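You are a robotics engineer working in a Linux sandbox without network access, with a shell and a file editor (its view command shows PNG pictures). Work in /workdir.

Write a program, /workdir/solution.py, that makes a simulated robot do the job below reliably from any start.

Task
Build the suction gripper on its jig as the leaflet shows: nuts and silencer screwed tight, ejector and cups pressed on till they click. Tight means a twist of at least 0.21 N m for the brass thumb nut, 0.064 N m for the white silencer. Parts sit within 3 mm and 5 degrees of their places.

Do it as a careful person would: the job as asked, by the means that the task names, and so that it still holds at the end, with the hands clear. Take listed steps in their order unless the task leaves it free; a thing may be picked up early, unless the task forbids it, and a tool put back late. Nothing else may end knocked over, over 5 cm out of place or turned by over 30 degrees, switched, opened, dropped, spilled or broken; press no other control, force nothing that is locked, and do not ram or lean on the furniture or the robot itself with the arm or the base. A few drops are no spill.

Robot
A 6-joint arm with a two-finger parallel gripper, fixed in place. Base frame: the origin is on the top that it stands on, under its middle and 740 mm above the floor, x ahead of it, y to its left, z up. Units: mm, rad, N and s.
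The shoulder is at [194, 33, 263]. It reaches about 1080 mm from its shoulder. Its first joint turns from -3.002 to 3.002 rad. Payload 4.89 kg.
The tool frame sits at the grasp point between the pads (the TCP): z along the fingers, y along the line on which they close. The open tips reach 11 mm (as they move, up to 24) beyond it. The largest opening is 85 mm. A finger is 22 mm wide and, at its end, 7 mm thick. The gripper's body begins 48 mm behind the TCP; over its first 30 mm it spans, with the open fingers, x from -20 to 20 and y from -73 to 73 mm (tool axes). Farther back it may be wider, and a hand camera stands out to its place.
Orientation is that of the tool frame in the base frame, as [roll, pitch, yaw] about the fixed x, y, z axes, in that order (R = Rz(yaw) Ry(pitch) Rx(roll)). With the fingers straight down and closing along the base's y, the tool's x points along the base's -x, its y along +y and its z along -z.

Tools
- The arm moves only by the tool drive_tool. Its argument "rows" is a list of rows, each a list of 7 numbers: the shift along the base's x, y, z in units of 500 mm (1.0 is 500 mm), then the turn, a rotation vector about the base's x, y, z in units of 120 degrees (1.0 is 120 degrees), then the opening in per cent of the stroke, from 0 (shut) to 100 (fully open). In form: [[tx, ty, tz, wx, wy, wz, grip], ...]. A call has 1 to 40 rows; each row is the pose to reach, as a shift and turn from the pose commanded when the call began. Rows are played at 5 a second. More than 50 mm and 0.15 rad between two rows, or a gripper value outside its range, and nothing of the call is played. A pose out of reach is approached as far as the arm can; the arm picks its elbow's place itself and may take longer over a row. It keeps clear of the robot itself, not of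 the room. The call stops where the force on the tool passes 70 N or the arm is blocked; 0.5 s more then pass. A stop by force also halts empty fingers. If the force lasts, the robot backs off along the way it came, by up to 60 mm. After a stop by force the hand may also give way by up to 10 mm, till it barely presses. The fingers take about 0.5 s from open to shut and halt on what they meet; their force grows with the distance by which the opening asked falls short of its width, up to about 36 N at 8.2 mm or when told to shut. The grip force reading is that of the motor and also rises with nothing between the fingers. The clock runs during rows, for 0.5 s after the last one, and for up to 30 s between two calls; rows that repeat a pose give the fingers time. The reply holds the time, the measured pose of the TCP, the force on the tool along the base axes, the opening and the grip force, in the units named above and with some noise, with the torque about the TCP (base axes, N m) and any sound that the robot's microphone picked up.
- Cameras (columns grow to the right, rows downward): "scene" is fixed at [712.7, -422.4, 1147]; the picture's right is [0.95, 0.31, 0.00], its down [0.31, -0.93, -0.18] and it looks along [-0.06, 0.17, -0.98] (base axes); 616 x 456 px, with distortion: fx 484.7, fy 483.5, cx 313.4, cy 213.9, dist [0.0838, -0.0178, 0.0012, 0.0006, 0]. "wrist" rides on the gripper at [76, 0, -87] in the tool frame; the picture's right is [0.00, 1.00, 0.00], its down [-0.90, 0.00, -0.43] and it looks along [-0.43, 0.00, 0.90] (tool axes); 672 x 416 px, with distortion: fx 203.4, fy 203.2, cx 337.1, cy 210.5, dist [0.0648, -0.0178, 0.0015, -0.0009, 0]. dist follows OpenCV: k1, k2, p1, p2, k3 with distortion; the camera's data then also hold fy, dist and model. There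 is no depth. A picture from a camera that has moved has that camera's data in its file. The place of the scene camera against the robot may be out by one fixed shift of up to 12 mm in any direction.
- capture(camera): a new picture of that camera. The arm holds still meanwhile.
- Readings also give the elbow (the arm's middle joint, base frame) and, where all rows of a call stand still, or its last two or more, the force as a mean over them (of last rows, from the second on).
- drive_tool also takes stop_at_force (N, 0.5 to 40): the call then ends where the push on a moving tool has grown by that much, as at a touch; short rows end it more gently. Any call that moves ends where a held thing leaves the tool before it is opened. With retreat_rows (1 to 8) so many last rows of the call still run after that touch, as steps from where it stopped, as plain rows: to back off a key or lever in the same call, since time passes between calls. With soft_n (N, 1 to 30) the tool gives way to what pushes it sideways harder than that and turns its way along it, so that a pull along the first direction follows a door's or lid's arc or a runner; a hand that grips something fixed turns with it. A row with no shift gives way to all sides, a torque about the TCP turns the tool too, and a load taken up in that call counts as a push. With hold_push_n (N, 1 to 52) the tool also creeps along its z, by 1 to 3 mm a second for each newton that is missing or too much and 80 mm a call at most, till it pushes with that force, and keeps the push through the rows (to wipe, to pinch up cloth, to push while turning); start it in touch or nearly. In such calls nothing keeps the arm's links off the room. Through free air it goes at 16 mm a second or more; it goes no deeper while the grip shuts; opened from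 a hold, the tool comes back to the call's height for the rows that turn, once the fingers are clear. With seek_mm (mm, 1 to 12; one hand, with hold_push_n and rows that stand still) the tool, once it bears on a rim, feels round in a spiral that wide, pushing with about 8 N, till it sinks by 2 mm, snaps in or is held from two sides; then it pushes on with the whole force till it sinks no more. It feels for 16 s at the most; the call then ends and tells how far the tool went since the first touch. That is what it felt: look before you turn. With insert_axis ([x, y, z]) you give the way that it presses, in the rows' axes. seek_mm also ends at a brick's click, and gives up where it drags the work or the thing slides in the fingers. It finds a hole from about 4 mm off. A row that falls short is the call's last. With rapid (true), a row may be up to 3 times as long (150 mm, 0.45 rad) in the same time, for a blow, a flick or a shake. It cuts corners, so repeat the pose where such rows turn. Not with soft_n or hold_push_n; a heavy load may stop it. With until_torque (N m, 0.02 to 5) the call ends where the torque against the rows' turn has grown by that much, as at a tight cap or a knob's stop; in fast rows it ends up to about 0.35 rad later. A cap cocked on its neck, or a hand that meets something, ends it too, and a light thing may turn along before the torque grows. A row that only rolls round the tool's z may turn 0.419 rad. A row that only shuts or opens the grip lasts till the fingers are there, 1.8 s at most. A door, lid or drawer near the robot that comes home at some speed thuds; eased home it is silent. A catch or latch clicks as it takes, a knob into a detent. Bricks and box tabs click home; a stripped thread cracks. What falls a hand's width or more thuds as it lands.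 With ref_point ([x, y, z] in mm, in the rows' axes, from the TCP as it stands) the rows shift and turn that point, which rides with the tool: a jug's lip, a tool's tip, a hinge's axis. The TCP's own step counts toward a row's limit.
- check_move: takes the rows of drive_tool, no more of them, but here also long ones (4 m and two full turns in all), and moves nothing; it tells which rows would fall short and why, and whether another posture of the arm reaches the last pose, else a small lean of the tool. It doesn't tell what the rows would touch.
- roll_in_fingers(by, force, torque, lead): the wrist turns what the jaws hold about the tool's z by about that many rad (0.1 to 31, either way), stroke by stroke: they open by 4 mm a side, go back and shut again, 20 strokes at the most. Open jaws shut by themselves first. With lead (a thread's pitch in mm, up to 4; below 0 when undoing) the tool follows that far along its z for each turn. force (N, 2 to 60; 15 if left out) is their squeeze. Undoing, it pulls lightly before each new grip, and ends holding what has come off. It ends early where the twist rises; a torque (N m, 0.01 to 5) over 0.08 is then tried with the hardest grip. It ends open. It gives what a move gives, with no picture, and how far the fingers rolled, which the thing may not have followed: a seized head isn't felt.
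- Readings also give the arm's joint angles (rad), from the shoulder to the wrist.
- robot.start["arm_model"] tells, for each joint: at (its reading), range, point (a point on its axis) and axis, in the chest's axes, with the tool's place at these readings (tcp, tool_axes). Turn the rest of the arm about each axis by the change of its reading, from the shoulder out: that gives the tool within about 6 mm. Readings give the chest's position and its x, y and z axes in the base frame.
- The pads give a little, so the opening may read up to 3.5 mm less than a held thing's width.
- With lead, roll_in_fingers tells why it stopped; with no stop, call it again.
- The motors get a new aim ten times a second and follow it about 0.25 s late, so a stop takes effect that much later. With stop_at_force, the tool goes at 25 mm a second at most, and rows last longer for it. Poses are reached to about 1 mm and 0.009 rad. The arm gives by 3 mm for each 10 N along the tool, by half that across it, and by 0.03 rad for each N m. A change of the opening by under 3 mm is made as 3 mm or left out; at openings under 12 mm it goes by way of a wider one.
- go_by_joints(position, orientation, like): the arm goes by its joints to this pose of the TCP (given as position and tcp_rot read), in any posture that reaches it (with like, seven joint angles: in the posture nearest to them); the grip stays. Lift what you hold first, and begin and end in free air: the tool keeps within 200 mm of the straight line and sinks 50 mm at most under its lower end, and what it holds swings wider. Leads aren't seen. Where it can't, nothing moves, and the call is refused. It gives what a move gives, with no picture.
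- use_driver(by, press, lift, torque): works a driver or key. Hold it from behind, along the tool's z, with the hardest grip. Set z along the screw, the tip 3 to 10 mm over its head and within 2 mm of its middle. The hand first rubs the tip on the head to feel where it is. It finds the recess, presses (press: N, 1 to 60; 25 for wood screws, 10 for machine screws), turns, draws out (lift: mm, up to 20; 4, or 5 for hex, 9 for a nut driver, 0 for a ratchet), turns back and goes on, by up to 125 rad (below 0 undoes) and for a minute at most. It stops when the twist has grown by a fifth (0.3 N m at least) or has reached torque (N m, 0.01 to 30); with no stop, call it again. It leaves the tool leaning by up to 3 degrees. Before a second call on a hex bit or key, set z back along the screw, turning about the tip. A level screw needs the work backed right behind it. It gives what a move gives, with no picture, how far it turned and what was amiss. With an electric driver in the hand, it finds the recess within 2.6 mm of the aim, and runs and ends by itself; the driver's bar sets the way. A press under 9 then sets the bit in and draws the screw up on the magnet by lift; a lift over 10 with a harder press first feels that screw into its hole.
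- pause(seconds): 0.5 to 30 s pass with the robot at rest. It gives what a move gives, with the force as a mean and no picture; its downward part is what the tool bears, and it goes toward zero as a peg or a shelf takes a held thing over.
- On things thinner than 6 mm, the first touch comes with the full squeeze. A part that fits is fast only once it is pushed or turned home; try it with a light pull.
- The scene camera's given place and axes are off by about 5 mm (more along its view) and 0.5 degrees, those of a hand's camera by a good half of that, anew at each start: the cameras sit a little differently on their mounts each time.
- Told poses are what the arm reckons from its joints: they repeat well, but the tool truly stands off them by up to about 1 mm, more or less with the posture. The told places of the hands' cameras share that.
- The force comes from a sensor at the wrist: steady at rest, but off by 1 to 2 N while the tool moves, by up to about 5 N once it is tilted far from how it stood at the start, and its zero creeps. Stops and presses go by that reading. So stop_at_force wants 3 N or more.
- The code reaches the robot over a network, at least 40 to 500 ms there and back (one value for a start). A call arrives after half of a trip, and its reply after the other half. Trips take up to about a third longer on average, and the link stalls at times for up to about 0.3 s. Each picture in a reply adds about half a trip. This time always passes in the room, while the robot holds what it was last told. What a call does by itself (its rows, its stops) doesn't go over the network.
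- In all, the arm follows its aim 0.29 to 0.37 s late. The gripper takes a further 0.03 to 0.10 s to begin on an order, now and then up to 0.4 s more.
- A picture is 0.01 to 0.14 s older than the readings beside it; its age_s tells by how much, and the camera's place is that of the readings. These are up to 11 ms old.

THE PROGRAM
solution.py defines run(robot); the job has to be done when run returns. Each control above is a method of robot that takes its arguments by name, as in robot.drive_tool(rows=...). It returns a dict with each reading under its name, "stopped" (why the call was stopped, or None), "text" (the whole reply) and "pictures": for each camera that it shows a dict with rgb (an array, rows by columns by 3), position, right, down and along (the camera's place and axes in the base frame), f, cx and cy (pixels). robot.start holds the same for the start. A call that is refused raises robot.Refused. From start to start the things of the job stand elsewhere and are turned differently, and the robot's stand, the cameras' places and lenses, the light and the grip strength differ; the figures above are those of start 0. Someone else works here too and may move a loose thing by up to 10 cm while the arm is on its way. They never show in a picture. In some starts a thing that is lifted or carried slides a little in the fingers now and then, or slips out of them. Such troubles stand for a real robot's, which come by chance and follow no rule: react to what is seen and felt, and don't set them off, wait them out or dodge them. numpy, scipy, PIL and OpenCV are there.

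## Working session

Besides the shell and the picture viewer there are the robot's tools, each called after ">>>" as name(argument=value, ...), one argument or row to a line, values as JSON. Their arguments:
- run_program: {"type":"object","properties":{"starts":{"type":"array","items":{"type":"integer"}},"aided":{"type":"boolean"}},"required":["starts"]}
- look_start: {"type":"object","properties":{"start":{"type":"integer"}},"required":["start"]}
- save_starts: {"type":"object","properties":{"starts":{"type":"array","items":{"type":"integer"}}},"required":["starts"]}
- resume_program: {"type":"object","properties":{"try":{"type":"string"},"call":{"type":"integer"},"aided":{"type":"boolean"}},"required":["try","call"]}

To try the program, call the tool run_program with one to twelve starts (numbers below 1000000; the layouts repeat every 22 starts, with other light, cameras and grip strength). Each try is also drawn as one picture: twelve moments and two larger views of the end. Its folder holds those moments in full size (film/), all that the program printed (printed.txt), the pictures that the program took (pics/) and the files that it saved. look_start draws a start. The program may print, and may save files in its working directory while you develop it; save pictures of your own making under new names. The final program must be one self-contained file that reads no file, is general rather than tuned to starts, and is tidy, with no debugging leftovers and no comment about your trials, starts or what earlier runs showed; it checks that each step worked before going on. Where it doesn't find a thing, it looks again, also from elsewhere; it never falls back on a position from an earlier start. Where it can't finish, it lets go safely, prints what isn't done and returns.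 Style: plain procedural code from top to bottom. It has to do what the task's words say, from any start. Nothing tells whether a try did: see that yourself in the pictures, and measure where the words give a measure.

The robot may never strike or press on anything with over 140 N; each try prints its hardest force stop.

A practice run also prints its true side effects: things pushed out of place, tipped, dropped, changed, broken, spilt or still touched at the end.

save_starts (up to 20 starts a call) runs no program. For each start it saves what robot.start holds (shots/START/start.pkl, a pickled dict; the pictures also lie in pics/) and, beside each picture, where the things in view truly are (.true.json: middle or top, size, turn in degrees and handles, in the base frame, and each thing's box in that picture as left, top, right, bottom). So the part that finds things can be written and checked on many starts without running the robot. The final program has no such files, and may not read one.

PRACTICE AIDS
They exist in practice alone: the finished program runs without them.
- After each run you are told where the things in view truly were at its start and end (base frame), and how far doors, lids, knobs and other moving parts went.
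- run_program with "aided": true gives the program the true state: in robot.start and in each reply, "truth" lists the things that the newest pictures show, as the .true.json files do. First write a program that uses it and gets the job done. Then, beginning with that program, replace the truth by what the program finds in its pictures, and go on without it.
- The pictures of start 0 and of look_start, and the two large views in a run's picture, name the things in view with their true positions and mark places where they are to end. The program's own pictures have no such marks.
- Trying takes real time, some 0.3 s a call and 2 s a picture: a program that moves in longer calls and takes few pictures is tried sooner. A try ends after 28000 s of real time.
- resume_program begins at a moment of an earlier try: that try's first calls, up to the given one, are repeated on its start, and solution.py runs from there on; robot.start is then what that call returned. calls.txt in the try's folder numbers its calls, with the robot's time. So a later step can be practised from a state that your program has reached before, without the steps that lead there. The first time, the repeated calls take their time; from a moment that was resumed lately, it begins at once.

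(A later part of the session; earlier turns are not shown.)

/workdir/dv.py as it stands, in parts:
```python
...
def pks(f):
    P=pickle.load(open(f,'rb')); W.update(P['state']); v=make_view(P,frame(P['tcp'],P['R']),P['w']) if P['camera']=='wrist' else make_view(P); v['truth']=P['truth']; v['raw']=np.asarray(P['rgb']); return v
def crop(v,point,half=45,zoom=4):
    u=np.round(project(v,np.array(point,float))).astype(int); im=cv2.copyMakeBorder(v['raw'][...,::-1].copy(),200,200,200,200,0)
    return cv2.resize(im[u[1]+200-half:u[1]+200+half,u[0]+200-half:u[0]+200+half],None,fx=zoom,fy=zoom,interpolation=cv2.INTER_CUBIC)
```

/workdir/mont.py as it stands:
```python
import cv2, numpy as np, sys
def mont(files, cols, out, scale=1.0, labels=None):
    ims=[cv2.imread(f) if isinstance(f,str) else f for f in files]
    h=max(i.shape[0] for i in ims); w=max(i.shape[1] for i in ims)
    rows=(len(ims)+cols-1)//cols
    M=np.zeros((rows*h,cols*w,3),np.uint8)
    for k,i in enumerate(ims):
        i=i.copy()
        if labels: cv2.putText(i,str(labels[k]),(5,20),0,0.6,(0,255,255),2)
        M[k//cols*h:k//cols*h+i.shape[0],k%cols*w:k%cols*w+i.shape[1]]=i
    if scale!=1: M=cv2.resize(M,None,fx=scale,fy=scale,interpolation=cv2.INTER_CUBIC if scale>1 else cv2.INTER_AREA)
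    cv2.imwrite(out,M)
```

```bash
cd /workdir && cut -c1-250 $(ls -d runs/*/ | tail -1)log.txt | grep -v 'capture'
```

```text
PICK sleeve [ 569. -509.    0.] yaw 154.00 ax [0. 0. 1.] grip [ 569.   -509.     29.17] yaw 115.00 ax [-0.  0. -1.]
  fit [ 569.2  -509.87   -0.07] yaw 153.64 ax [-0.  0.  1.] 0.8114518579986993
      truth sleeve [569.0, -509.0, 11.0] 154.0 0 [0.0, 22.0]
   #256 drive 3 {'stop_at_force': 6} t593.4 p[569.1, -509.7, 29.2] F[-0.5, -0.1, -0.2] T[0.01, -0.08, 0.02] w31.9/0.1 
  at [ 569.1 -509.7   29.2] yaw 114.76 ax [-0. -0. -1.] want [ 569.19 -509.86   29.1 ] yaw 115.00 ax [-0.  0. -1.]
  inhand was [-0.28  0.02 28.77] yaw -38.88 ax [ 0. -0. -1.] fit [-0.87  0.1  28.99] yaw -38.88 ax [ 0.01 -0.01 -1.  ] 0.8512837113386333 world [ 569.71 -510.67   49.61] yaw 153.64 ax [-0.01  0.    1.  ]
      truth sleeve [569.0, -509.0, 61.0] 154.0 0 [50.0, 72.0]
  goal score 4.558738674206423
PUT sleeve [ 406.62 -441.4    70.75] yaw 135.33 ax [0. 0. 1.]
  inhand was [-0.28  0.02 28.77] yaw -38.88 ax [ 0. -0. -1.] fit [-0.84  0.35 29.09] yaw -38.88 ax [ 0.   -0.01 -1.  ] 0.8414526240980043 world [ 406.55 -442.02  131.81] yaw 135.19 ax [-0.  0.  1.]
      truth sleeve [406.0, -441.0, 143.0] 136.0 0 [132.0, 154.0]
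  base [ 406.11 -361.41   56.71] yaw 90.33 ax [0. 0. 1.] -> [ 404.38 -360.07   56.75] yaw 90.03 ax [0. 0. 1.] 0.6283875711300502
  off [ 0.18  0.53 35.84] yaw -0.35 ax [ 0. -0.  1.]
   #265 drive 10 {'stop_at_force': 5} t604.3 p[404.3, -439.9, 98.5] F[-0.7, 0.4, 3.8] T[0.1, -0.05, 0.01] w20.8/42.6 
  end [ 0.12  0.36 -1.06] yaw -0.24 ax [-0. -0.  1.]
  released [ 404.14 -440.23   69.73] yaw 134.79 ax [0.01 0.   1.  ] fit [ 404.48 -440.2    70.28] yaw 134.81 ax [0. 0. 1.] 0.788968189738958
      truth sleeve [404.0, -440.0, 81.0] 135.0 0 [70.0, 92.0]
PICK sleeve [ 780. -303.    8.] yaw 92.00 ax [0. 0. 1.] grip [ 780.   -303.     37.17] yaw 130.00 ax [-0.  0. -1.]
  fit [ 780.53 -303.69    7.96] yaw 91.61 ax [-0.  0.  1.] 0.7471593119651182
      truth sleeve [780.0, -303.0, 19.0] 92.0 0 [8.0, 30.0]
   #276 drive 3 {'stop_at_force': 6} t617.7 p[780.1, -303.7, 36.6] F[-0.9, 0.6, 0.5] T[-0.01, -0.05, 0.0] w33.6/0.1 
  at [ 780.1 -303.7   36.6] yaw 130.00 ax [ 0. -0. -1.] want [ 780.53 -303.69   37.13] yaw 130.00 ax [-0.  0. -1.]
  inhand was [-0.16  0.38 28.74] yaw 38.39 ax [-0. -0. -1.] fit [-0.71 -0.12 28.97] yaw 38.39 ax [ 0.  0. -1.] 0.824341668181149 world [ 780.61 -304.44   57.74] yaw 91.61 ax [-0.    0.01  1.  ]
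      truth sleeve [780.0, -303.0, 69.0] 92.0 0 [58.0, 80.0]
  goal score 4.492988986204443
PUT sleeve [ 405.71 -281.4    70.66] yaw 75.33 ax [0. 0. 1.]
  inhand was [-0.16  0.38 28.74] yaw 38.39 ax [-0. -0. -1.] fit [-0.87  0.18 28.97] yaw 38.39 ax [-0.    0.01 -1.  ] 0.8537645945937185 world [ 405.1  -282.37  132.03] yaw 75.11 ax [0.01 0.   1.  ]
      truth sleeve [405.0, -281.0, 143.0] 76.0 0 [132.0, 154.0]
  base [ 406.11 -361.41   56.71] yaw 90.33 ax [0. 0. 1.] -> [ 404.93 -360.74   56.71] yaw 89.94 ax [0. 0. 1.] 0.5858537025448342
  off [-0.05 -0.31 35.4 ] yaw 0.06 ax [ 0. -0.  1.]
   #286 drive 10 {'stop_at_force': 5} t630.7 p[405.2, -280.9, 98.6] F[-0.5, 0.1, 0.7] T[-0.02, -0.06, 0.01] w20.8/43.0 stopped in row 10: FORCE 
  end [-0.18 -0.5  -0.8 ] yaw 0.06 ax [ 0. -0.  1.]
  released [ 405.5  -281.04   69.86] yaw 75.00 ax [0. 0. 1.] fit [ 405.23 -280.68   70.59] yaw 75.03 ax [-0.    0.01  1.  ] 0.8630481207545488
      truth sleeve [405.0, -280.0, 81.0] 76.0 0 [70.0, 92.0]
== checkpoint sleeves call 290
PICK cup [ 700. -413.    8.] yaw 133.00 ax [0. 0. 1.] grip [ 700.   -413.     44.61] yaw 125.00 ax [-0.  0. -1.]
   #291 drive 2  t636.4 p[441.4, -309.0, 166.9] F[-0.7, -0.3, 0.3] T[0.01, -0.11, 0.02] w31.5/0.1 
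   #292 drive 9  t639.0 p[700.1, -413.0, 94.5] F[-0.2, -0.1, -0.2] T[0.01, -0.03, 0.02] w52.5/0.0 
   #293 drive 1  t640.0 p[700.2, -412.9, 94.5] F[-0.2, 0.0, -0.3] T[-0.01, -0.02, 0.02] w52.5/0.1 
  fit [ 700.53 -413.82    8.1 ] yaw 132.55 ax [-0.  0.  1.] 0.745590299779004
      truth cup [700.0, -413.0, 25.0] 133.0 0 [8.0, 42.0]
   #295 drive 1  t641.0 p[700.6, -413.1, 65.3] F[-0.5, -0.5, 0.3] T[0.07, -0.08, 0.02] w52.5/0.0 
   #296 drive 1  t642.0 p[700.5, -414.3, 64.0] F[-0.3, -0.6, -0.3] T[0.07, -0.04, 0.01] w52.5/0.0 
   #297 drive 3 {'stop_at_force': 6} t643.5 p[700.7, -414.1, 44.5] F[-0.3, 0.5, 0.1] T[-0.07, -0.05, 0.02] w52.5/0.0 
  at [ 700.7 -414.1   44.5] yaw 125.19 ax [ 0.  0. -1.] want [ 700.53 -413.82   44.7 ] yaw 125.00 ax [-0.  0. -1.]
   #298 drive 3  t645.8 p[700.6, -414.3, 46.1] F[-1.2, 0.2, 4.6] T[0.11, -0.01, 0.01] w26.0/40.4 
   #299 drive 3  t647.1 p[700.3, -413.7, 93.4] F[-0.5, -0.2, -0.5] T[0.02, -0.07, -0.01] w26.0/40.3 
   #300 drive 1  t648.1 p[700.5, -413.8, 93.7] F[-0.9, 0.0, -0.5] T[-0.01, -0.11, -0.01] w26.0/40.8 
  inhand was [ 0.51  0.15 38.  ] yaw -7.36 ax [-0.  0. -1.] fit [-0.08  0.64 38.7 ] yaw -7.36 ax [-0.03 -0.01 -1.  ] 0.3138316096536501 world [ 701.16 -413.53   55.01] yaw 132.67 ax [ 0.01 -0.03  1.  ]
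      truth cup [700.0, -413.0, 72.0] 134.0 0 [55.0, 89.0]
== checkpoint cup_held call 301
  goal score 5.997875823728498
PUT cup [ 405.8  -281.39   92.66] yaw 120.33 ax [0. 0. 1.]
  inhand was [ 0.51  0.15 38.  ] yaw -7.36 ax [-0.  0. -1.] fit [-0.28  0.72 38.77] yaw -7.35 ax [-0.03  0.01 -1.  ] 0.3197009493789702 world [ 406.37 -282.26  132.63] yaw 120.22 ax [ 0.03 -0.02  1.  ]
      truth cup [405.0, -281.0, 150.0] 122.0 0 [133.0, 167.0]
  base [ 406.11 -361.41   56.71] yaw 90.33 ax [0. 0. 1.] -> [ 404.8  -360.45   56.65] yaw 89.79 ax [0. 0. 1.] 0.5416819666259276
  off [-0.25  0.08 14.13] yaw -0.02 ax [-0. -0.  1.]
   #307 drive 4 {'stop_at_force': 5} t655.3 p[405.3, -281.3, 139.4] F[-0.8, -0.3, -0.3] T[0.04, -0.11, 0.03] w36.3/43.8 stopped in row 4: FORCE 
  end [-0.28  0.42  8.83] yaw -0.02 ax [-0. -0.  1.]
== checkpoint cup_on call 307
   #308 drive 1  t656.2 p[405.4, -281.2, 138.5] F[0.1, -0.3, 0.3] T[0.02, 0.02, 0.03] w38.9/43.6 
   depth 7.934636620840784
   #309 drive 1  t657.2 p[405.5, -281.2, 136.2] F[-0.6, -0.3, -0.4] T[0.03, -0.09, 0.01] w38.9/43.1 
   depth 5.635059079029581
   #310 drive 1  t658.1 p[405.1, -281.3, 135.2] F[-0.5, -0.2, -0.1] T[0.02, -0.07, 0.0] w38.9/42.4 
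   depth 4.632303693130396
   #311 drive 1  t659.1 p[405.5, -281.2, 134.1] F[-0.6, -0.4, -0.2] T[0.03, -0.08, 0.01] w38.9/42.8 
   depth 3.534027785642067
   #312 drive 1  t660.0 p[405.1, -281.3, 131.9] F[-0.4, -0.7, 0.2] T[0.09, -0.06, 0.02] w38.9/42.5 
   depth 1.332332228559281
   #313 drive 1  t661.0 p[405.5, -281.1, 130.8] F[0.1, 0.0, -0.1] T[-0.02, -0.01, 0.02] w38.9/42.6 
   depth 0.2341606223345849
   #314 drive 1  t661.9 p[405.5, -281.2, 130.3] F[-0.7, 0.3, 3.2] T[0.01, -0.07, 0.02] w38.9/42.8 
   depth -0.265665513453925
   #315 drive 1  t662.9 p[405.2, -281.3, 130.2] F[-1.1, 0.8, 5.9] T[0.04, -0.07, 0.02] w38.9/42.3 
   depth -0.36697665958642744
   #316 drive 1  t663.8 p[405.3, -281.2, 129.9] F[-1.7, 2.2, 11.2] T[0.09, -0.01, 0.02] w38.9/43.2 
   depth -0.666467194333265
   #317 drive 1  t664.8 p[405.3, -281.2, 129.9] F[-2.4, 2.5, 14.2] T[0.12, -0.01, 0.02] w38.9/42.8 
   depth -0.666467194333265
   #318 drive 1  t665.8 p[405.4, -281.2, 129.8] F[-3.1, 3.7, 19.5] T[0.15, 0.04, 0.03] w38.9/42.7 
   depth -0.7650143074331979
   #319 drive 1  t666.7 p[405.5, -281.3, 129.7] F[-3.6, 4.4, 22.0] T[0.19, 0.07, 0.02] w38.9/43.1 
   depth -0.8649890160863052
   #320 drive 1  t667.6 p[405.0, -280.6, 128.8] F[-4.5, 4.7, 20.5] T[0.14, 0.03, 0.02] w38.9/42.5 heard: snap 
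  inhand was [ 0.51  0.15 38.  ] yaw -7.36 ax [-0.  0. -1.] fit [ 1.83  0.28 34.28] yaw -7.36 ax [-0.01 -0.   -1.  ] 0.6676486535927628 world [ 404.46 -278.88   94.52] yaw 119.77 ax [ 0. -0.  1.]
      truth cup [405.0, -280.0, 109.0] 122.0 0 [92.0, 126.0]
   #322 drive 1  t668.7 p[405.0, -280.5, 128.9] F[-1.0, 0.1, 6.3] T[0.06, -0.08, 0.02] w38.9/42.8 
   #323 drive 1  t669.6 p[405.0, -280.8, 129.1] F[-0.4, -1.1, 1.1] T[0.05, -0.12, 0.02] w38.9/42.9 
   #324 drive 3  t671.2 p[405.0, -280.8, 129.0] F[-0.3, -0.5, 0.6] T[0.06, -0.04, 0.01] w50.4/0.2 
   #325 drive 3  t672.5 p[405.3, -280.9, 179.2] F[-1.0, 0.3, -0.4] T[-0.05, -0.14, 0.0] w50.4/0.2 
   #326 drive 1  t673.5 p[405.3, -280.9, 179.2] F[-0.8, 0.3, 0.0] T[-0.06, -0.11, 0.01] w50.4/0.1 
  released [ 404.89 -280.29   91.1 ] yaw 119.77 ax [ 0. -0.  1.] fit [ 405.18 -280.17   92.98] yaw 119.76 ax [ 0.01 -0.    1.  ] 0.7295626145647016
      truth cup [405.0, -280.0, 109.0] 122.0 0 [92.0, 126.0]
== checkpoint cup_pressed call 327
PICK cup [ 680. -237.    0.] yaw 150.00 ax [0. 0. 1.] grip [ 680.   -237.     36.61] yaw 135.00 ax [-0.  0. -1.]
  fit [ 680.29 -237.37    0.1 ] yaw 150.06 ax [ 0. -0.  1.] 0.8053162482524385
      truth cup [680.0, -237.0, 17.0] 150.0 0 [0.0, 34.0]
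   #333 drive 3 {'stop_at_force': 6} t681.6 p[680.6, -238.0, 36.6] F[0.4, 0.3, 0.2] T[-0.05, 0.06, 0.02] w50.4/0.1 
  at [ 680.6 -238.    36.6] yaw 134.93 ax [ 0. -0. -1.] want [ 680.29 -237.37   36.71] yaw 135.00 ax [-0.  0. -1.]
  inhand was [ 0.85  0.5  38.1 ] yaw -15.13 ax [-0. -0. -1.] fit [ 0.58 -0.02 38.48] yaw -15.13 ax [-0.03  0.02 -1.  ] 0.3107250530417355 world [ 680.11 -238.03   47.92] yaw 150.06 ax [ 0.03 -0.01  1.  ]
      truth cup [679.0, -237.0, 65.0] 150.0 0 [48.0, 82.0]
  goal score 5.9943690440055555
  inhand was [ 0.85  0.5  38.1 ] yaw -15.13 ax [-0. -0. -1.] fit [ 0.34  0.23 38.08] yaw -15.13 ax [-0.  0. -1.] 0.3493720364310424 world [ 406.41 -441.5   133.22] yaw 120.44 ax [ 0.01 -0.    1.  ]
      truth cup [406.0, -441.0, 150.0] 121.0 1 [133.0, 167.0]
tap (-2, -1) [-2.1 -0.3  7.5] [-0.5, 1.2, 0.4] True 
tap (-1, -1) [-0.8 -1.6  8.2] [-0.7, 0.3, 0.9] True 
tap (0, -1) [-0.1 -0.5  8. ] [-0.7, -0.1, 0.5] True 
tap (1, -1) [ 0.5 -1.6  8.2] [-0.2, -0.3, 0.2] True 
tap (2, -1) [ 1.9 -1.3  8.1] [0.0, 0.4, 0.6] True 
tap (-2, 0) [-1.8  0.5  3.7] [-0.4, 0.4, 0.2] False 
tap (-1, 0) [-0.9  0.4  7.1] [-1.0, 0.2, 0.4] True 
tap (0, 0) [0.4 0.6 8.1] [-0.8, -0.7, 0.4] True 
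tap (1, 0) [ 0.3 -0.8  8.2] [-0.6, -0.1, 0.8] True 
tap (2, 0) [2.5 0.1 8.1] [-0.5, -0.5, 1.0] True 
tap (-2, 1) [-2.1  0.7  4.2] [-0.5, 0.0, 0.5] False 
tap (-1, 1) [-1.3  0.6  6.4] [-1.6, 0.3, -0.7] True 
tap (0, 1) [ 0.3 -0.2  8. ] [0.2, 0.2, 1.1] True 
tap (1, 1) [1.2 1.1 8.3] [-0.8, 0.0, 0.9] True 
tap (2, 1) [1.9 1.  8. ] [-0.5, 0.0, 1.2] True 
tap (0, -2) [-0.8 -2.   8.1] [-0.4, 0.6, 1.0] True 
tap (0, 2) [0.2 2.3 8.1] [-0.3, -0.1, 0.6] True 
tap (0, 3) [-0.2  3.   8. ] [-0.7, 0.8, 1.0] True 
tap (0, -3) [ 0.8 -3.1  8.1] [-0.2, 0.1, 0.4] True 
tap (3, 0) [2.2 0.  8. ] [-0.5, 0.2, 0.9] True 
tap (-3, 0) [-2.9  0.   7.6] [0.5, 0.6, 0.4] True 
```

```bash
cd /workdir && ls runs/021_start11/*.pkl | tr '\n' ' '; cat > t3.py <<'E'
from dv import *
ims=[]
for f in sorted(glob.glob('runs/021_start11/v*.pkl'))[-9:-3]:
    v=pks(f); c=min([t['centre'] for t in v['truth'] if 'cup' in t['name'][-3:]],key=lambda c:np.linalg.norm(c-v['tool'][:3,3]))
    ims.append(crop(v,c,70,3))
mont(ims,3,'v/a.png')
E
python3 t3.py
```

```text
runs/021_start11/ck_cup_held.pkl runs/021_start11/ck_cup_on.pkl runs/021_start11/ck_cup_pressed.pkl runs/021_start11/ck_sleeves.pkl runs/021_start11/v254.pkl runs/021_start11/v260.pkl runs/021_start11/v263.pkl runs/021_start11/v269.pkl runs/021_start11/v273.pkl runs/021_start11/v280.pkl runs/021_start11/v283.pkl runs/021_start11/v290.pkl runs/021_start11/v294.pkl runs/021_start11/v301.pkl runs/021_start11/v304.pkl runs/021_start11/v321.pkl runs/021_start11/v327.pkl runs/021_start11/v331.pkl runs/021_start11/v337.pkl runs/021_start11/v340.pkl 
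```

View /workdir/v/a.png

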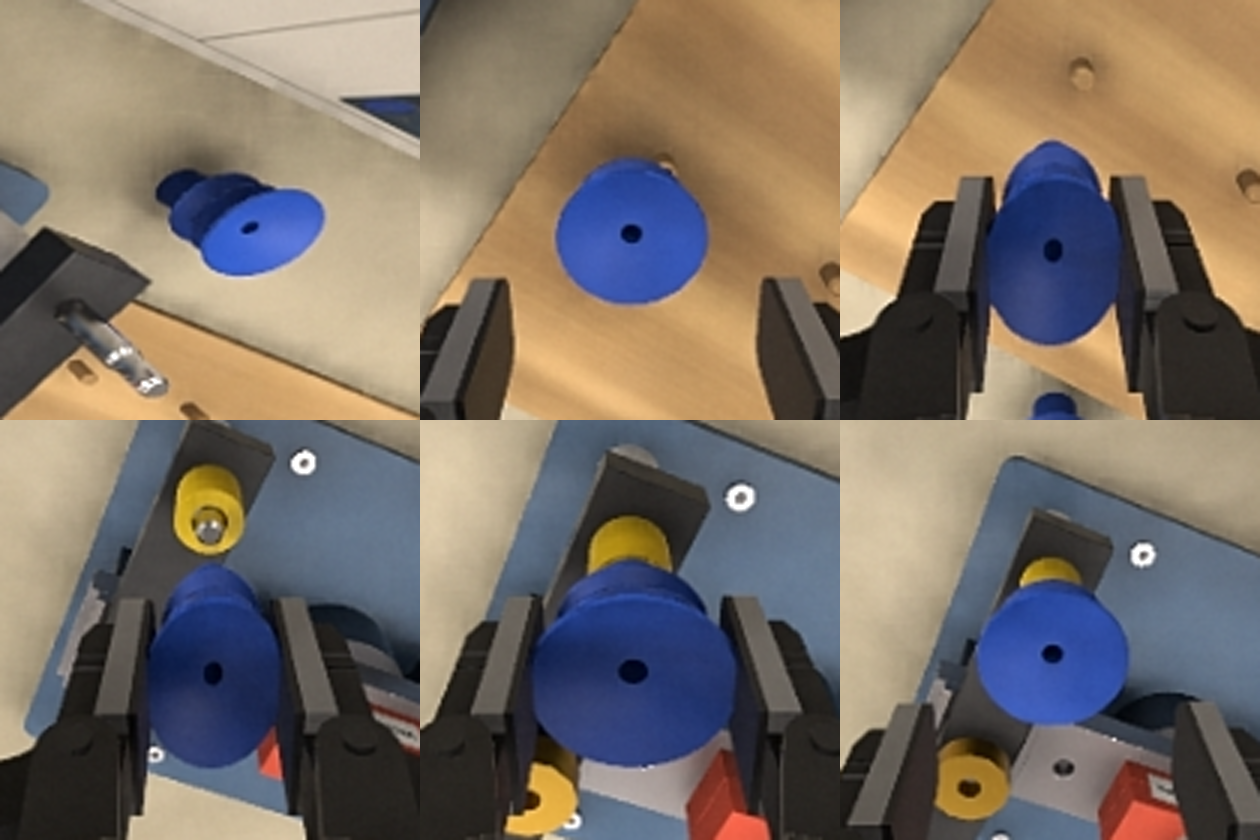

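```bash
cd /workdir && python3 - <<'E'
from mont import mont
S=[0,1,2,3,6,9,12,15,16,19,20,21,24,27,31,36]
mont([f'shots/{s}/pics/000_scene.png' for s in S],4,'v/a.png',0.62,S)
mont([f'shots/{s}/pics/000_wrist.png' for s in S],4,'v/b.png',0.58,S)
E
```

```text
(no output)
```

View /workdir/v/a.png

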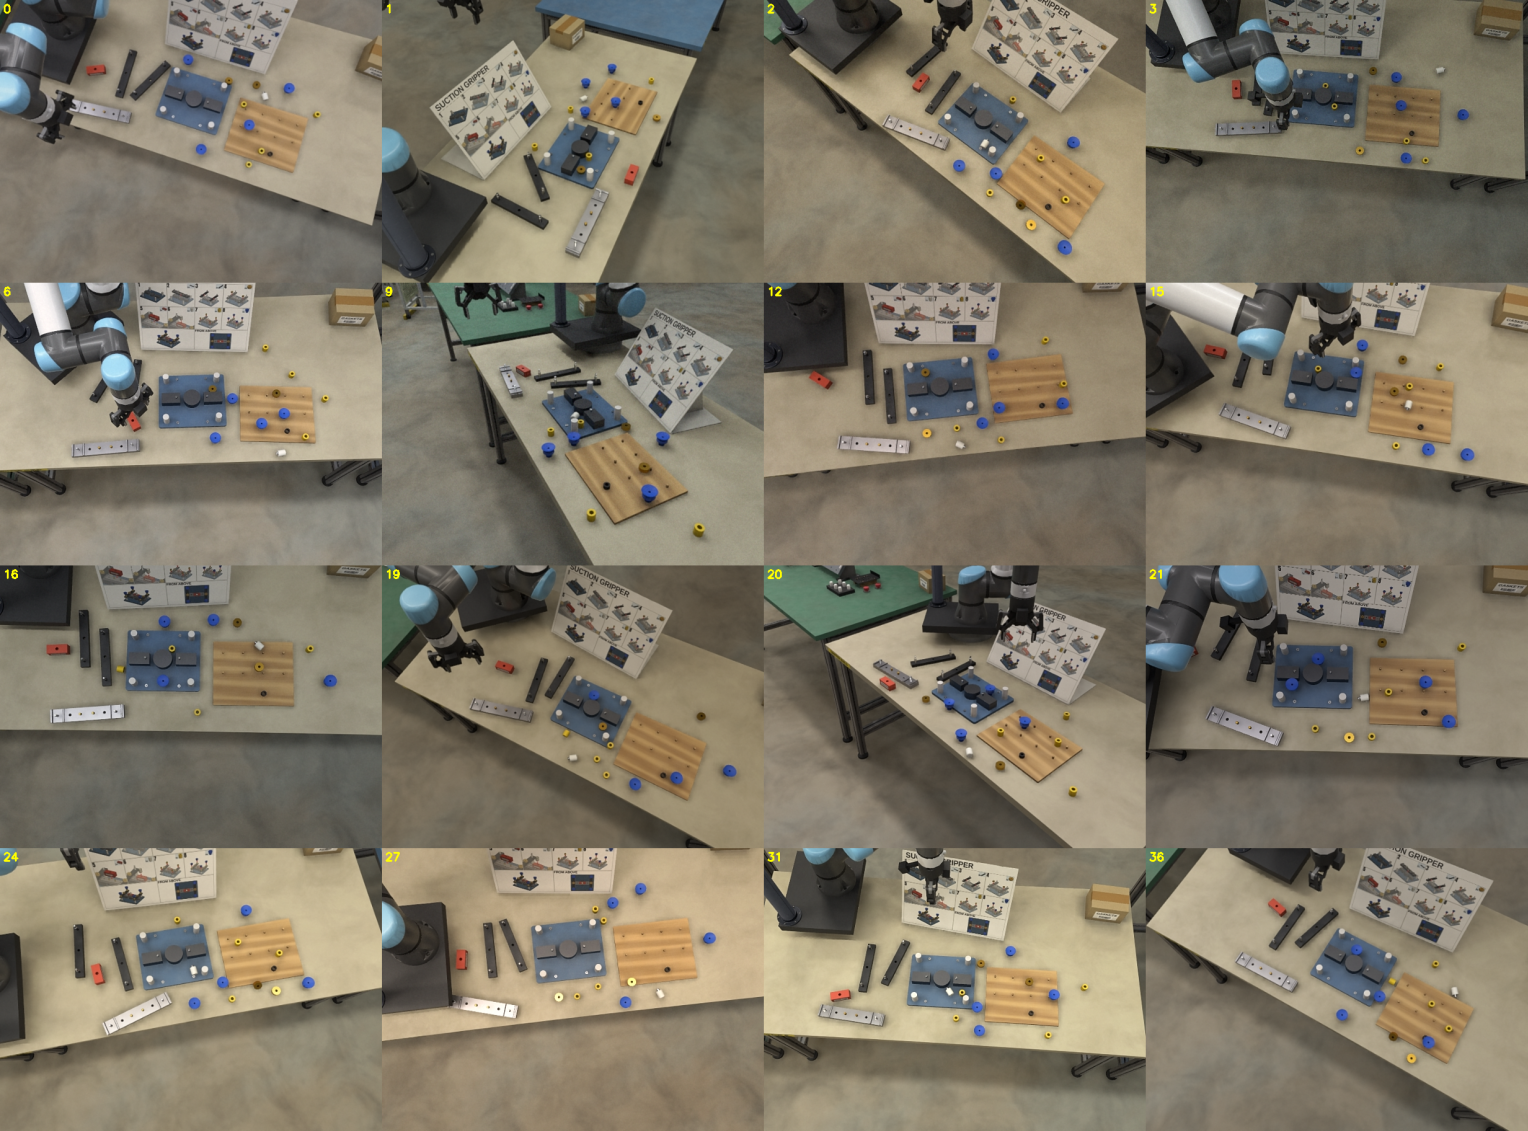

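View /workdir/v/b.png

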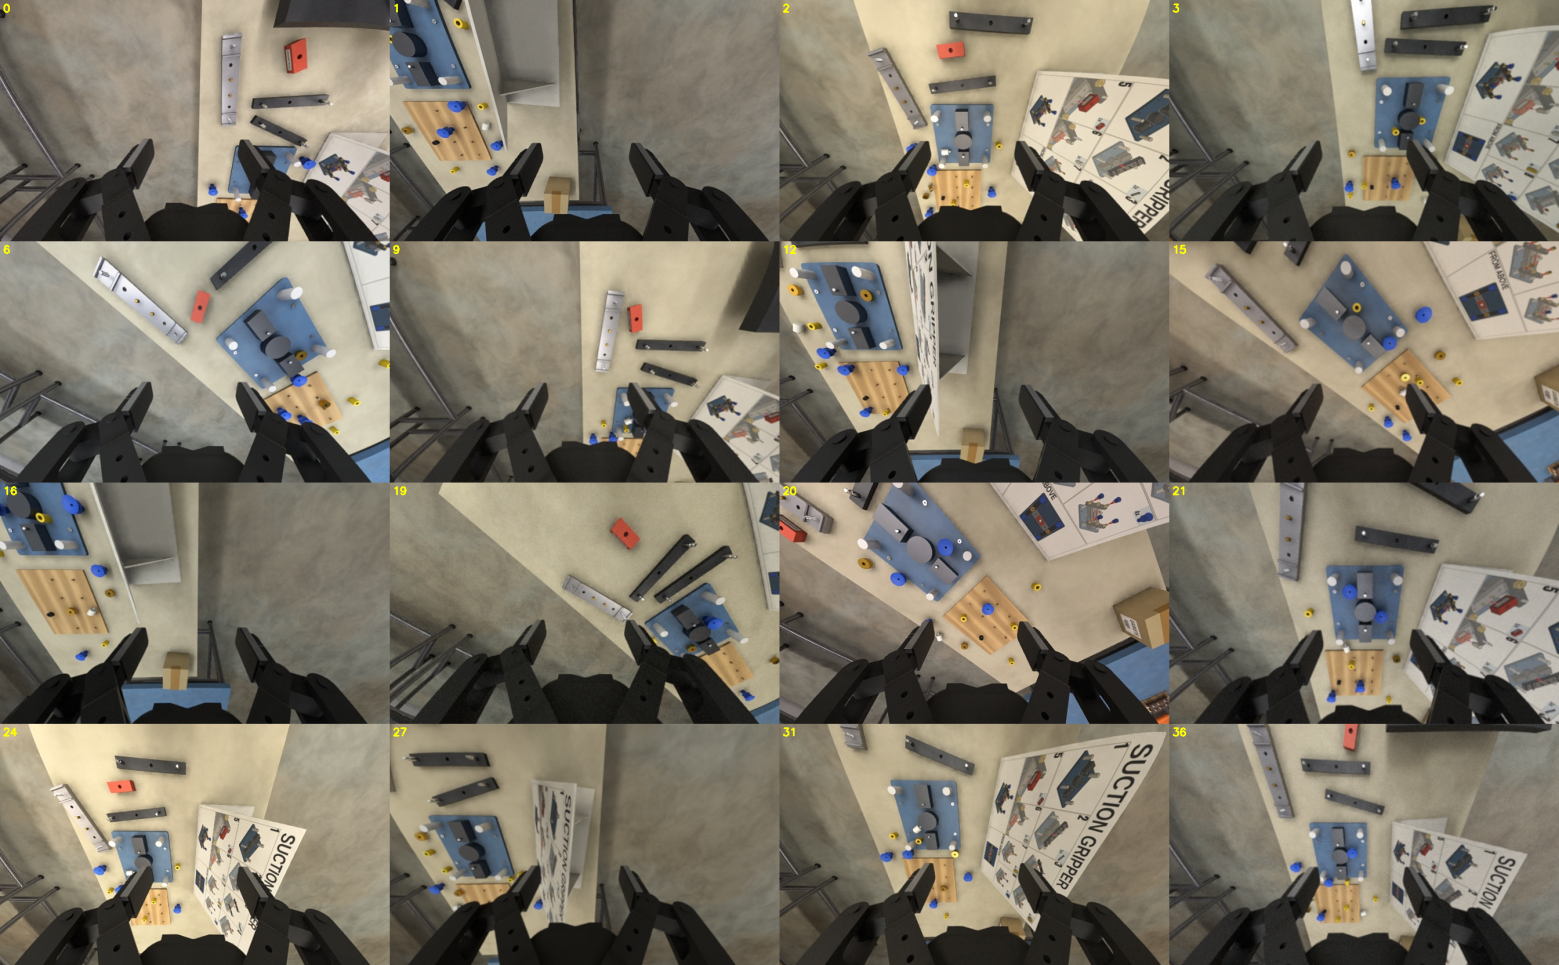

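```bash
cd /workdir; ls; ls src; wc -l src/*; cat src/a_shapes.py
```

```text
devfoot.py
devlib.py
dv.py
e1.py
e2.py
e3.py
geo.py
h4.npy
kin.py
m1.py
m2.py
m3.py
m4.py
m5.py
m6.py
m7.py
mk.sh
mont.py
pics
runs
shots
solution.py
src
start0
t1.py
t2.py
t3.py
tab.py
v
x1.py
x2.py
x3.py
x4.py
x5.py
x6.py
a_shapes.py
b_arm.py
c_fit.py
e_grip.py
  210 src/a_shapes.py
  212 src/b_arm.py
  146 src/c_fit.py
   56 src/e_grip.py
  624 total
"""Builds the suction gripper on its jig.

Lengths are in mm and poses are 4x4 matrices. Every part is found by fitting the edges of its shape to
the hand camera's pictures, picked with a grip that is checked against the room, measured again in the
fingers, and then set, pressed or screwed into its place.
"""
import cv2
import numpy as np
from scipy.spatial.transform import Rotation

UP = np.array([0.0, 0.0, 1.0])
W = {}  # all that is known about the robot and the bench in this run


# ---------------------------------------------------------------- geometry

def unit(v):
    return np.asarray(v, float) / (np.linalg.norm(v, axis=-1, keepdims=True) + 1e-12)


def turn(vector):
    return Rotation.from_rotvec(vector).as_matrix()


def turn_of(matrix):
    return Rotation.from_matrix(matrix).as_rotvec()


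def frame(origin=(0, 0, 0), axes=None):
    pose = np.eye(4)
    pose[:3, 3] = origin
    if axes is not None:
        pose[:3, :3] = axes
    return pose


def flat(x, y, z=0.0, yaw=0.0):
    return frame((x, y, z), turn(yaw * UP))


def inverse(pose):
    return frame(-pose[:3, :3].T @ pose[:3, 3], pose[:3, :3].T)


def apply(pose, points):
    return np.asarray(points, float) @ pose[:3, :3].T + pose[:3, 3]


def shifted(pose, by):
    return frame(pose[:3, 3] + by, pose[:3, :3])


def turned(pose, vector, pivot):
    spin = turn(vector)
    return frame(pivot + spin @ (pose[:3, 3] - pivot), spin @ pose[:3, :3])


def yaw_of(pose):
    return np.arctan2(pose[1, 0], pose[0, 0])


def heading(yaw):
    return np.array([np.cos(yaw), np.sin(yaw), 0.0])


def angle_between(a, b):
    return float(np.arccos(np.clip(unit(a) @ unit(b), -1, 1)))


def swing(a, b):
    """The shortest turn that takes direction a to direction b."""
    axis = np.cross(a, b)
    if np.linalg.norm(axis) < 1e-9:
        axis = np.cross(a, [0.6, 0.8, 0.0])
    return unit(axis) * angle_between(a, b)


def tool_axes(yaw, lean=0.0):
    """Fingers down, the camera's side toward yaw; a positive lean points the fingers to that side."""
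    x = np.cos(lean) * heading(yaw) + np.sin(lean) * UP
    z = np.sin(lean) * heading(yaw) - np.cos(lean) * UP
    return np.stack([x, np.cross(z, x), z], 1)


# ---------------------------------------------------------------- shapes

def shape(boxes=(), rounds=(), holes=(), lines=(), step=1.0):
    """Boxes are (x, y, low, high, half x, half y), upright cylinders (x, y, low, high, radius).

    Holes (x, y, z, radius) and lines (from, to) only add edges.
    """
    boxes, rounds = np.array(boxes, float).reshape(-1, 6), np.array(rounds, float).reshape(-1, 5)
    lines, circles = list(lines), list(holes)
    for x, y, low, high, hx, hy in boxes:
        corners = [(x - hx, y - hy), (x + hx, y - hy), (x + hx, y + hy), (x - hx, y + hy)]
        for a, b in zip(corners, corners[1:] + corners[:1]):
            lines += [((*a, low), (*b, low)), ((*a, high), (*b, high)), ((*a, low), (*a, high))]
    for x, y, low, high, r in rounds:
        circles += [(x, y, low, r), (x, y, high, r)] if high - low > 1 else [(x, y, (low + high) / 2, r)]
    points, tangents = [np.zeros((0, 3))], [np.zeros((0, 3))]
    for a, b in np.array(lines, float):
        count = max(1, int(np.linalg.norm(b - a) / step))
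        points.append(a + (b - a) * ((np.arange(count) + 0.5) / count)[:, None])
        tangents.append(np.tile(unit(b - a), (count, 1)))
    for x, y, z, r in circles:
        t = np.linspace(0, 2 * np.pi, max(8, int(2 * np.pi * r / step)), endpoint=False)
        points.append(np.stack([x + r * np.cos(t), y + r * np.sin(t), z + 0 * t], 1))
        tangents.append(np.stack([-np.sin(t), np.cos(t), 0 * t], 1))
    low = np.concatenate([np.c_[boxes[:, :2] - boxes[:, 4:], boxes[:, 2]], np.c_[rounds[:, :2] - rounds[:, 4:], rounds[:, 2]]])
    high = np.concatenate([np.c_[boxes[:, :2] + boxes[:, 4:], boxes[:, 3]], np.c_[rounds[:, :2] + rounds[:, 4:], rounds[:, 3]]])
    return {'boxes': boxes, 'rounds': rounds, 'points': np.concatenate(points), 'tangents': np.concatenate(tangents),
            'step': step, 'middle': (low.min(0) + high.max(0)) / 2, 'half': (high.max(0) - low.min(0)) / 2}


BOTH = (-1, 1)
JIG = shape(boxes=[(0, 0, 0, 10, 125, 105)] + [(78 * s, 0, 10, 40, 34, 20) for s in BOTH],
            rounds=[(0, 0, 10, 40, 31.5)] + [(56 * s, 0, 40, 50, 4) for s in BOTH]
            + [(95 * s, 80 * t, 10, 56, 11) for s in BOTH for t in BOTH]
            + [(55 * s, 88 * t, 10, 13, 5) for s in BOTH for t in BOTH])
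BOARD = shape(boxes=[(0, 0, 0, 8, 135, 110)],
              rounds=[(x, y, 8, 16, 3) for x in (-105, -35, 35, 105) for y in (0, 70)] + [(35, -70, 8, 16, 9.5)])
STAND = shape(boxes=[(0, -30, 0, 100, 143, 178)], rounds=[(60, 0, 100, 330, 76), (-95, -160, 100, 900, 54)], step=20.0)
LEAFLET = shape(boxes=[(0, 2, 0, 303, 210, 2)])  # its frame stands on the lower edge of the face and leans with it
LEAFLET_ROOM = shape(boxes=[(0, 25, 0, 300, 213, 27)], step=20.0)
LEAFLET_LEAN = frame((0, 0, 2), turn((-0.525, 0, 0)))
SHAPES = {
    'spine': shape(boxes=[(0, 0, 0, 16, 120, 22)] + [(x * s, 0, 16, 21, 2.6, 22) for x in (76.4, 113.6) for s in BOTH],
                   rounds=[(95 * s, 0, 16, 39, 4) for s in BOTH] + [(21 * s, 0, 16, 26, 4) for s in BOTH],
                   holes=[(56 * s, 0, 16, 4.5) for s in BOTH]),
    'rail': shape(boxes=[(0, 0, 0, 14, 100, 15)],
                  rounds=[(80 * s, 0, 14, 35, 4.9) for s in BOTH] + [(80 * s, 0, 35, 45.5, 3.9) for s in BOTH],
                  holes=[(0, 0, 14, 4.7)]),
    'ejector': shape(boxes=[(0, 0, 0, 26, 34, 15)], holes=[(0, 0, 26, 5), (-21, 0, 0, 4.3), (21, 0, 0, 4.3)]),
    'nut': shape(rounds=[(0, 0, 0, 5, 9), (0, 0, 5, 16, 14.8)], holes=[(0, 0, 16, 4.2), (0, 0, 0, 4.2)]),
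    'silencer': shape(rounds=[(0, 0, 0, 8, 4.6), (0, 0, 8, 32.3, 11), (0, 0, 33.7, 34.2, 9.3)]),
    'sleeve': shape(rounds=[(0, 0, 0, 22, 10.5)], holes=[(0, 0, 22, 5.5), (0, 0, 0, 5.5)]),
    'cup': shape(rounds=[(0, 0, 0, 15, 8.7), (0, 0, 15, 15.5, 16.2), (0, 0, 23.5, 24, 16.2), (0, 0, 32.7, 33.2, 20)],
                 holes=[(0, 0, 0, 4)]),
}


def tip_reach(opening):
    """How far the finger tips stand out beyond the tool's point at this opening."""
    return np.sqrt(57.15 ** 2 - (opening / 2 - 6) ** 2) - 32.8


def hand_shape(opening):
    tip, pad = tip_reach(opening), opening / 2
    boxes = [(0, 0, -80, -48, 20, 40), (80, 0, -118, -90, 18, 14), (50, 0, -126, -104, 20, 7)]
    for s in BOTH:
        outer = max(pad + 31, 66)
        boxes += [(0, s * (pad + 3.7), tip - 38, tip, 11, 3.7), (0, s * (pad + 10), tip - 46, tip - 5.5, 8, 3.5),
                  (0, s * (pad + 15), tip - 58, tip - 43, 17, 16), (0, s * (outer + 8) / 2, -98, tip - 58, 19.5, (outer - 8) / 2)]
    return shape(boxes, [(0, 0, -200, -78, 38)], step=5.0)


def distance(form, points):
    """The signed distance of points, given in the shape's own frame, from the shape."""
    p = points[..., None, :]
    best = np.full(points.shape[:-1], 1e6)
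    for rows in (form['boxes'], form['rounds']):
        if len(rows):
            side = p[..., :2] - rows[:, :2]
            side = np.abs(side) - rows[:, 4:] if rows.shape[1] == 6 else np.linalg.norm(side, axis=-1, keepdims=True) - rows[:, 4:]
            out = np.concatenate([side, np.maximum(rows[:, 2] - p[..., 2], p[..., 2] - rows[:, 3])[..., None]], -1)
            best = np.minimum(best, (np.linalg.norm(np.maximum(out, 0), axis=-1) + np.minimum(out.max(-1), 0)).min(-1))
    return best


def hidden(form, points, eye, grow=-0.2):
    """Whether the shape lies between each point and the eye, all in the shape's own frame."""
    p, d = points[:, None, :], (eye - points)[:, None, :] + 1e-7
    hit = np.zeros(len(points), bool)
    for rows in (form['boxes'], form['rounds']):
        if not len(rows):
            continue
        a, b = (rows[:, 2] - grow - p[..., 2]) / d[..., 2], (rows[:, 3] + grow - p[..., 2]) / d[..., 2]
        first, last = np.maximum(np.minimum(a, b), 0), np.minimum(np.maximum(a, b), 1)
        side, size = p[..., :2] - rows[:, :2], rows[:, 4:] + grow
        if rows.shape[1] == 6:
            a, b = (-size - side) / d[..., :2], (size - side) / d[..., :2]
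            enter, leave = np.minimum(a, b).max(-1), np.maximum(a, b).min(-1)
        else:
            dd = (d[..., :2] ** 2).sum(-1)
            near = -(side * d[..., :2]).sum(-1) / dd
            room = near ** 2 - ((side ** 2).sum(-1) - size[:, 0] ** 2) / dd
            half = np.sign(room) * np.sqrt(np.abs(room))
            enter, leave = near - half, near + half
        hit |= (np.maximum(first, enter) < np.minimum(last, leave)).any(1)
    return hit


def outline(form, eye, spacing):
    """Points and tangents of the edges that the eye sees, about one for each spacing, in the shape's frame."""
    points, tangents = [form['points']], [form['tangents']]
    for x, y, low, high, r in form['rounds']:
        side = np.array([eye[0] - x, eye[1] - y])
        far = np.linalg.norm(side)
        if far > 1.5 * r and high - low > 1:
            z = np.arange(low + 0.5, high, form['step'])
            for s in BOTH:
                rim = (x, y) + r * heading(np.arctan2(side[1], side[0]) + s * np.arccos(r / far))[:2]
                points.append(np.c_[np.tile(rim, (len(z), 1)), z])
                tangents.append(np.tile(UP, (len(z), 1)))
    every = max(1, int(round(spacing / form['step'])))
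    points, tangents = np.concatenate(points)[::every], np.concatenate(tangents)[::every]
    seen = ~hidden(form, points, eye)
    return points[seen], tangents[seen]
```

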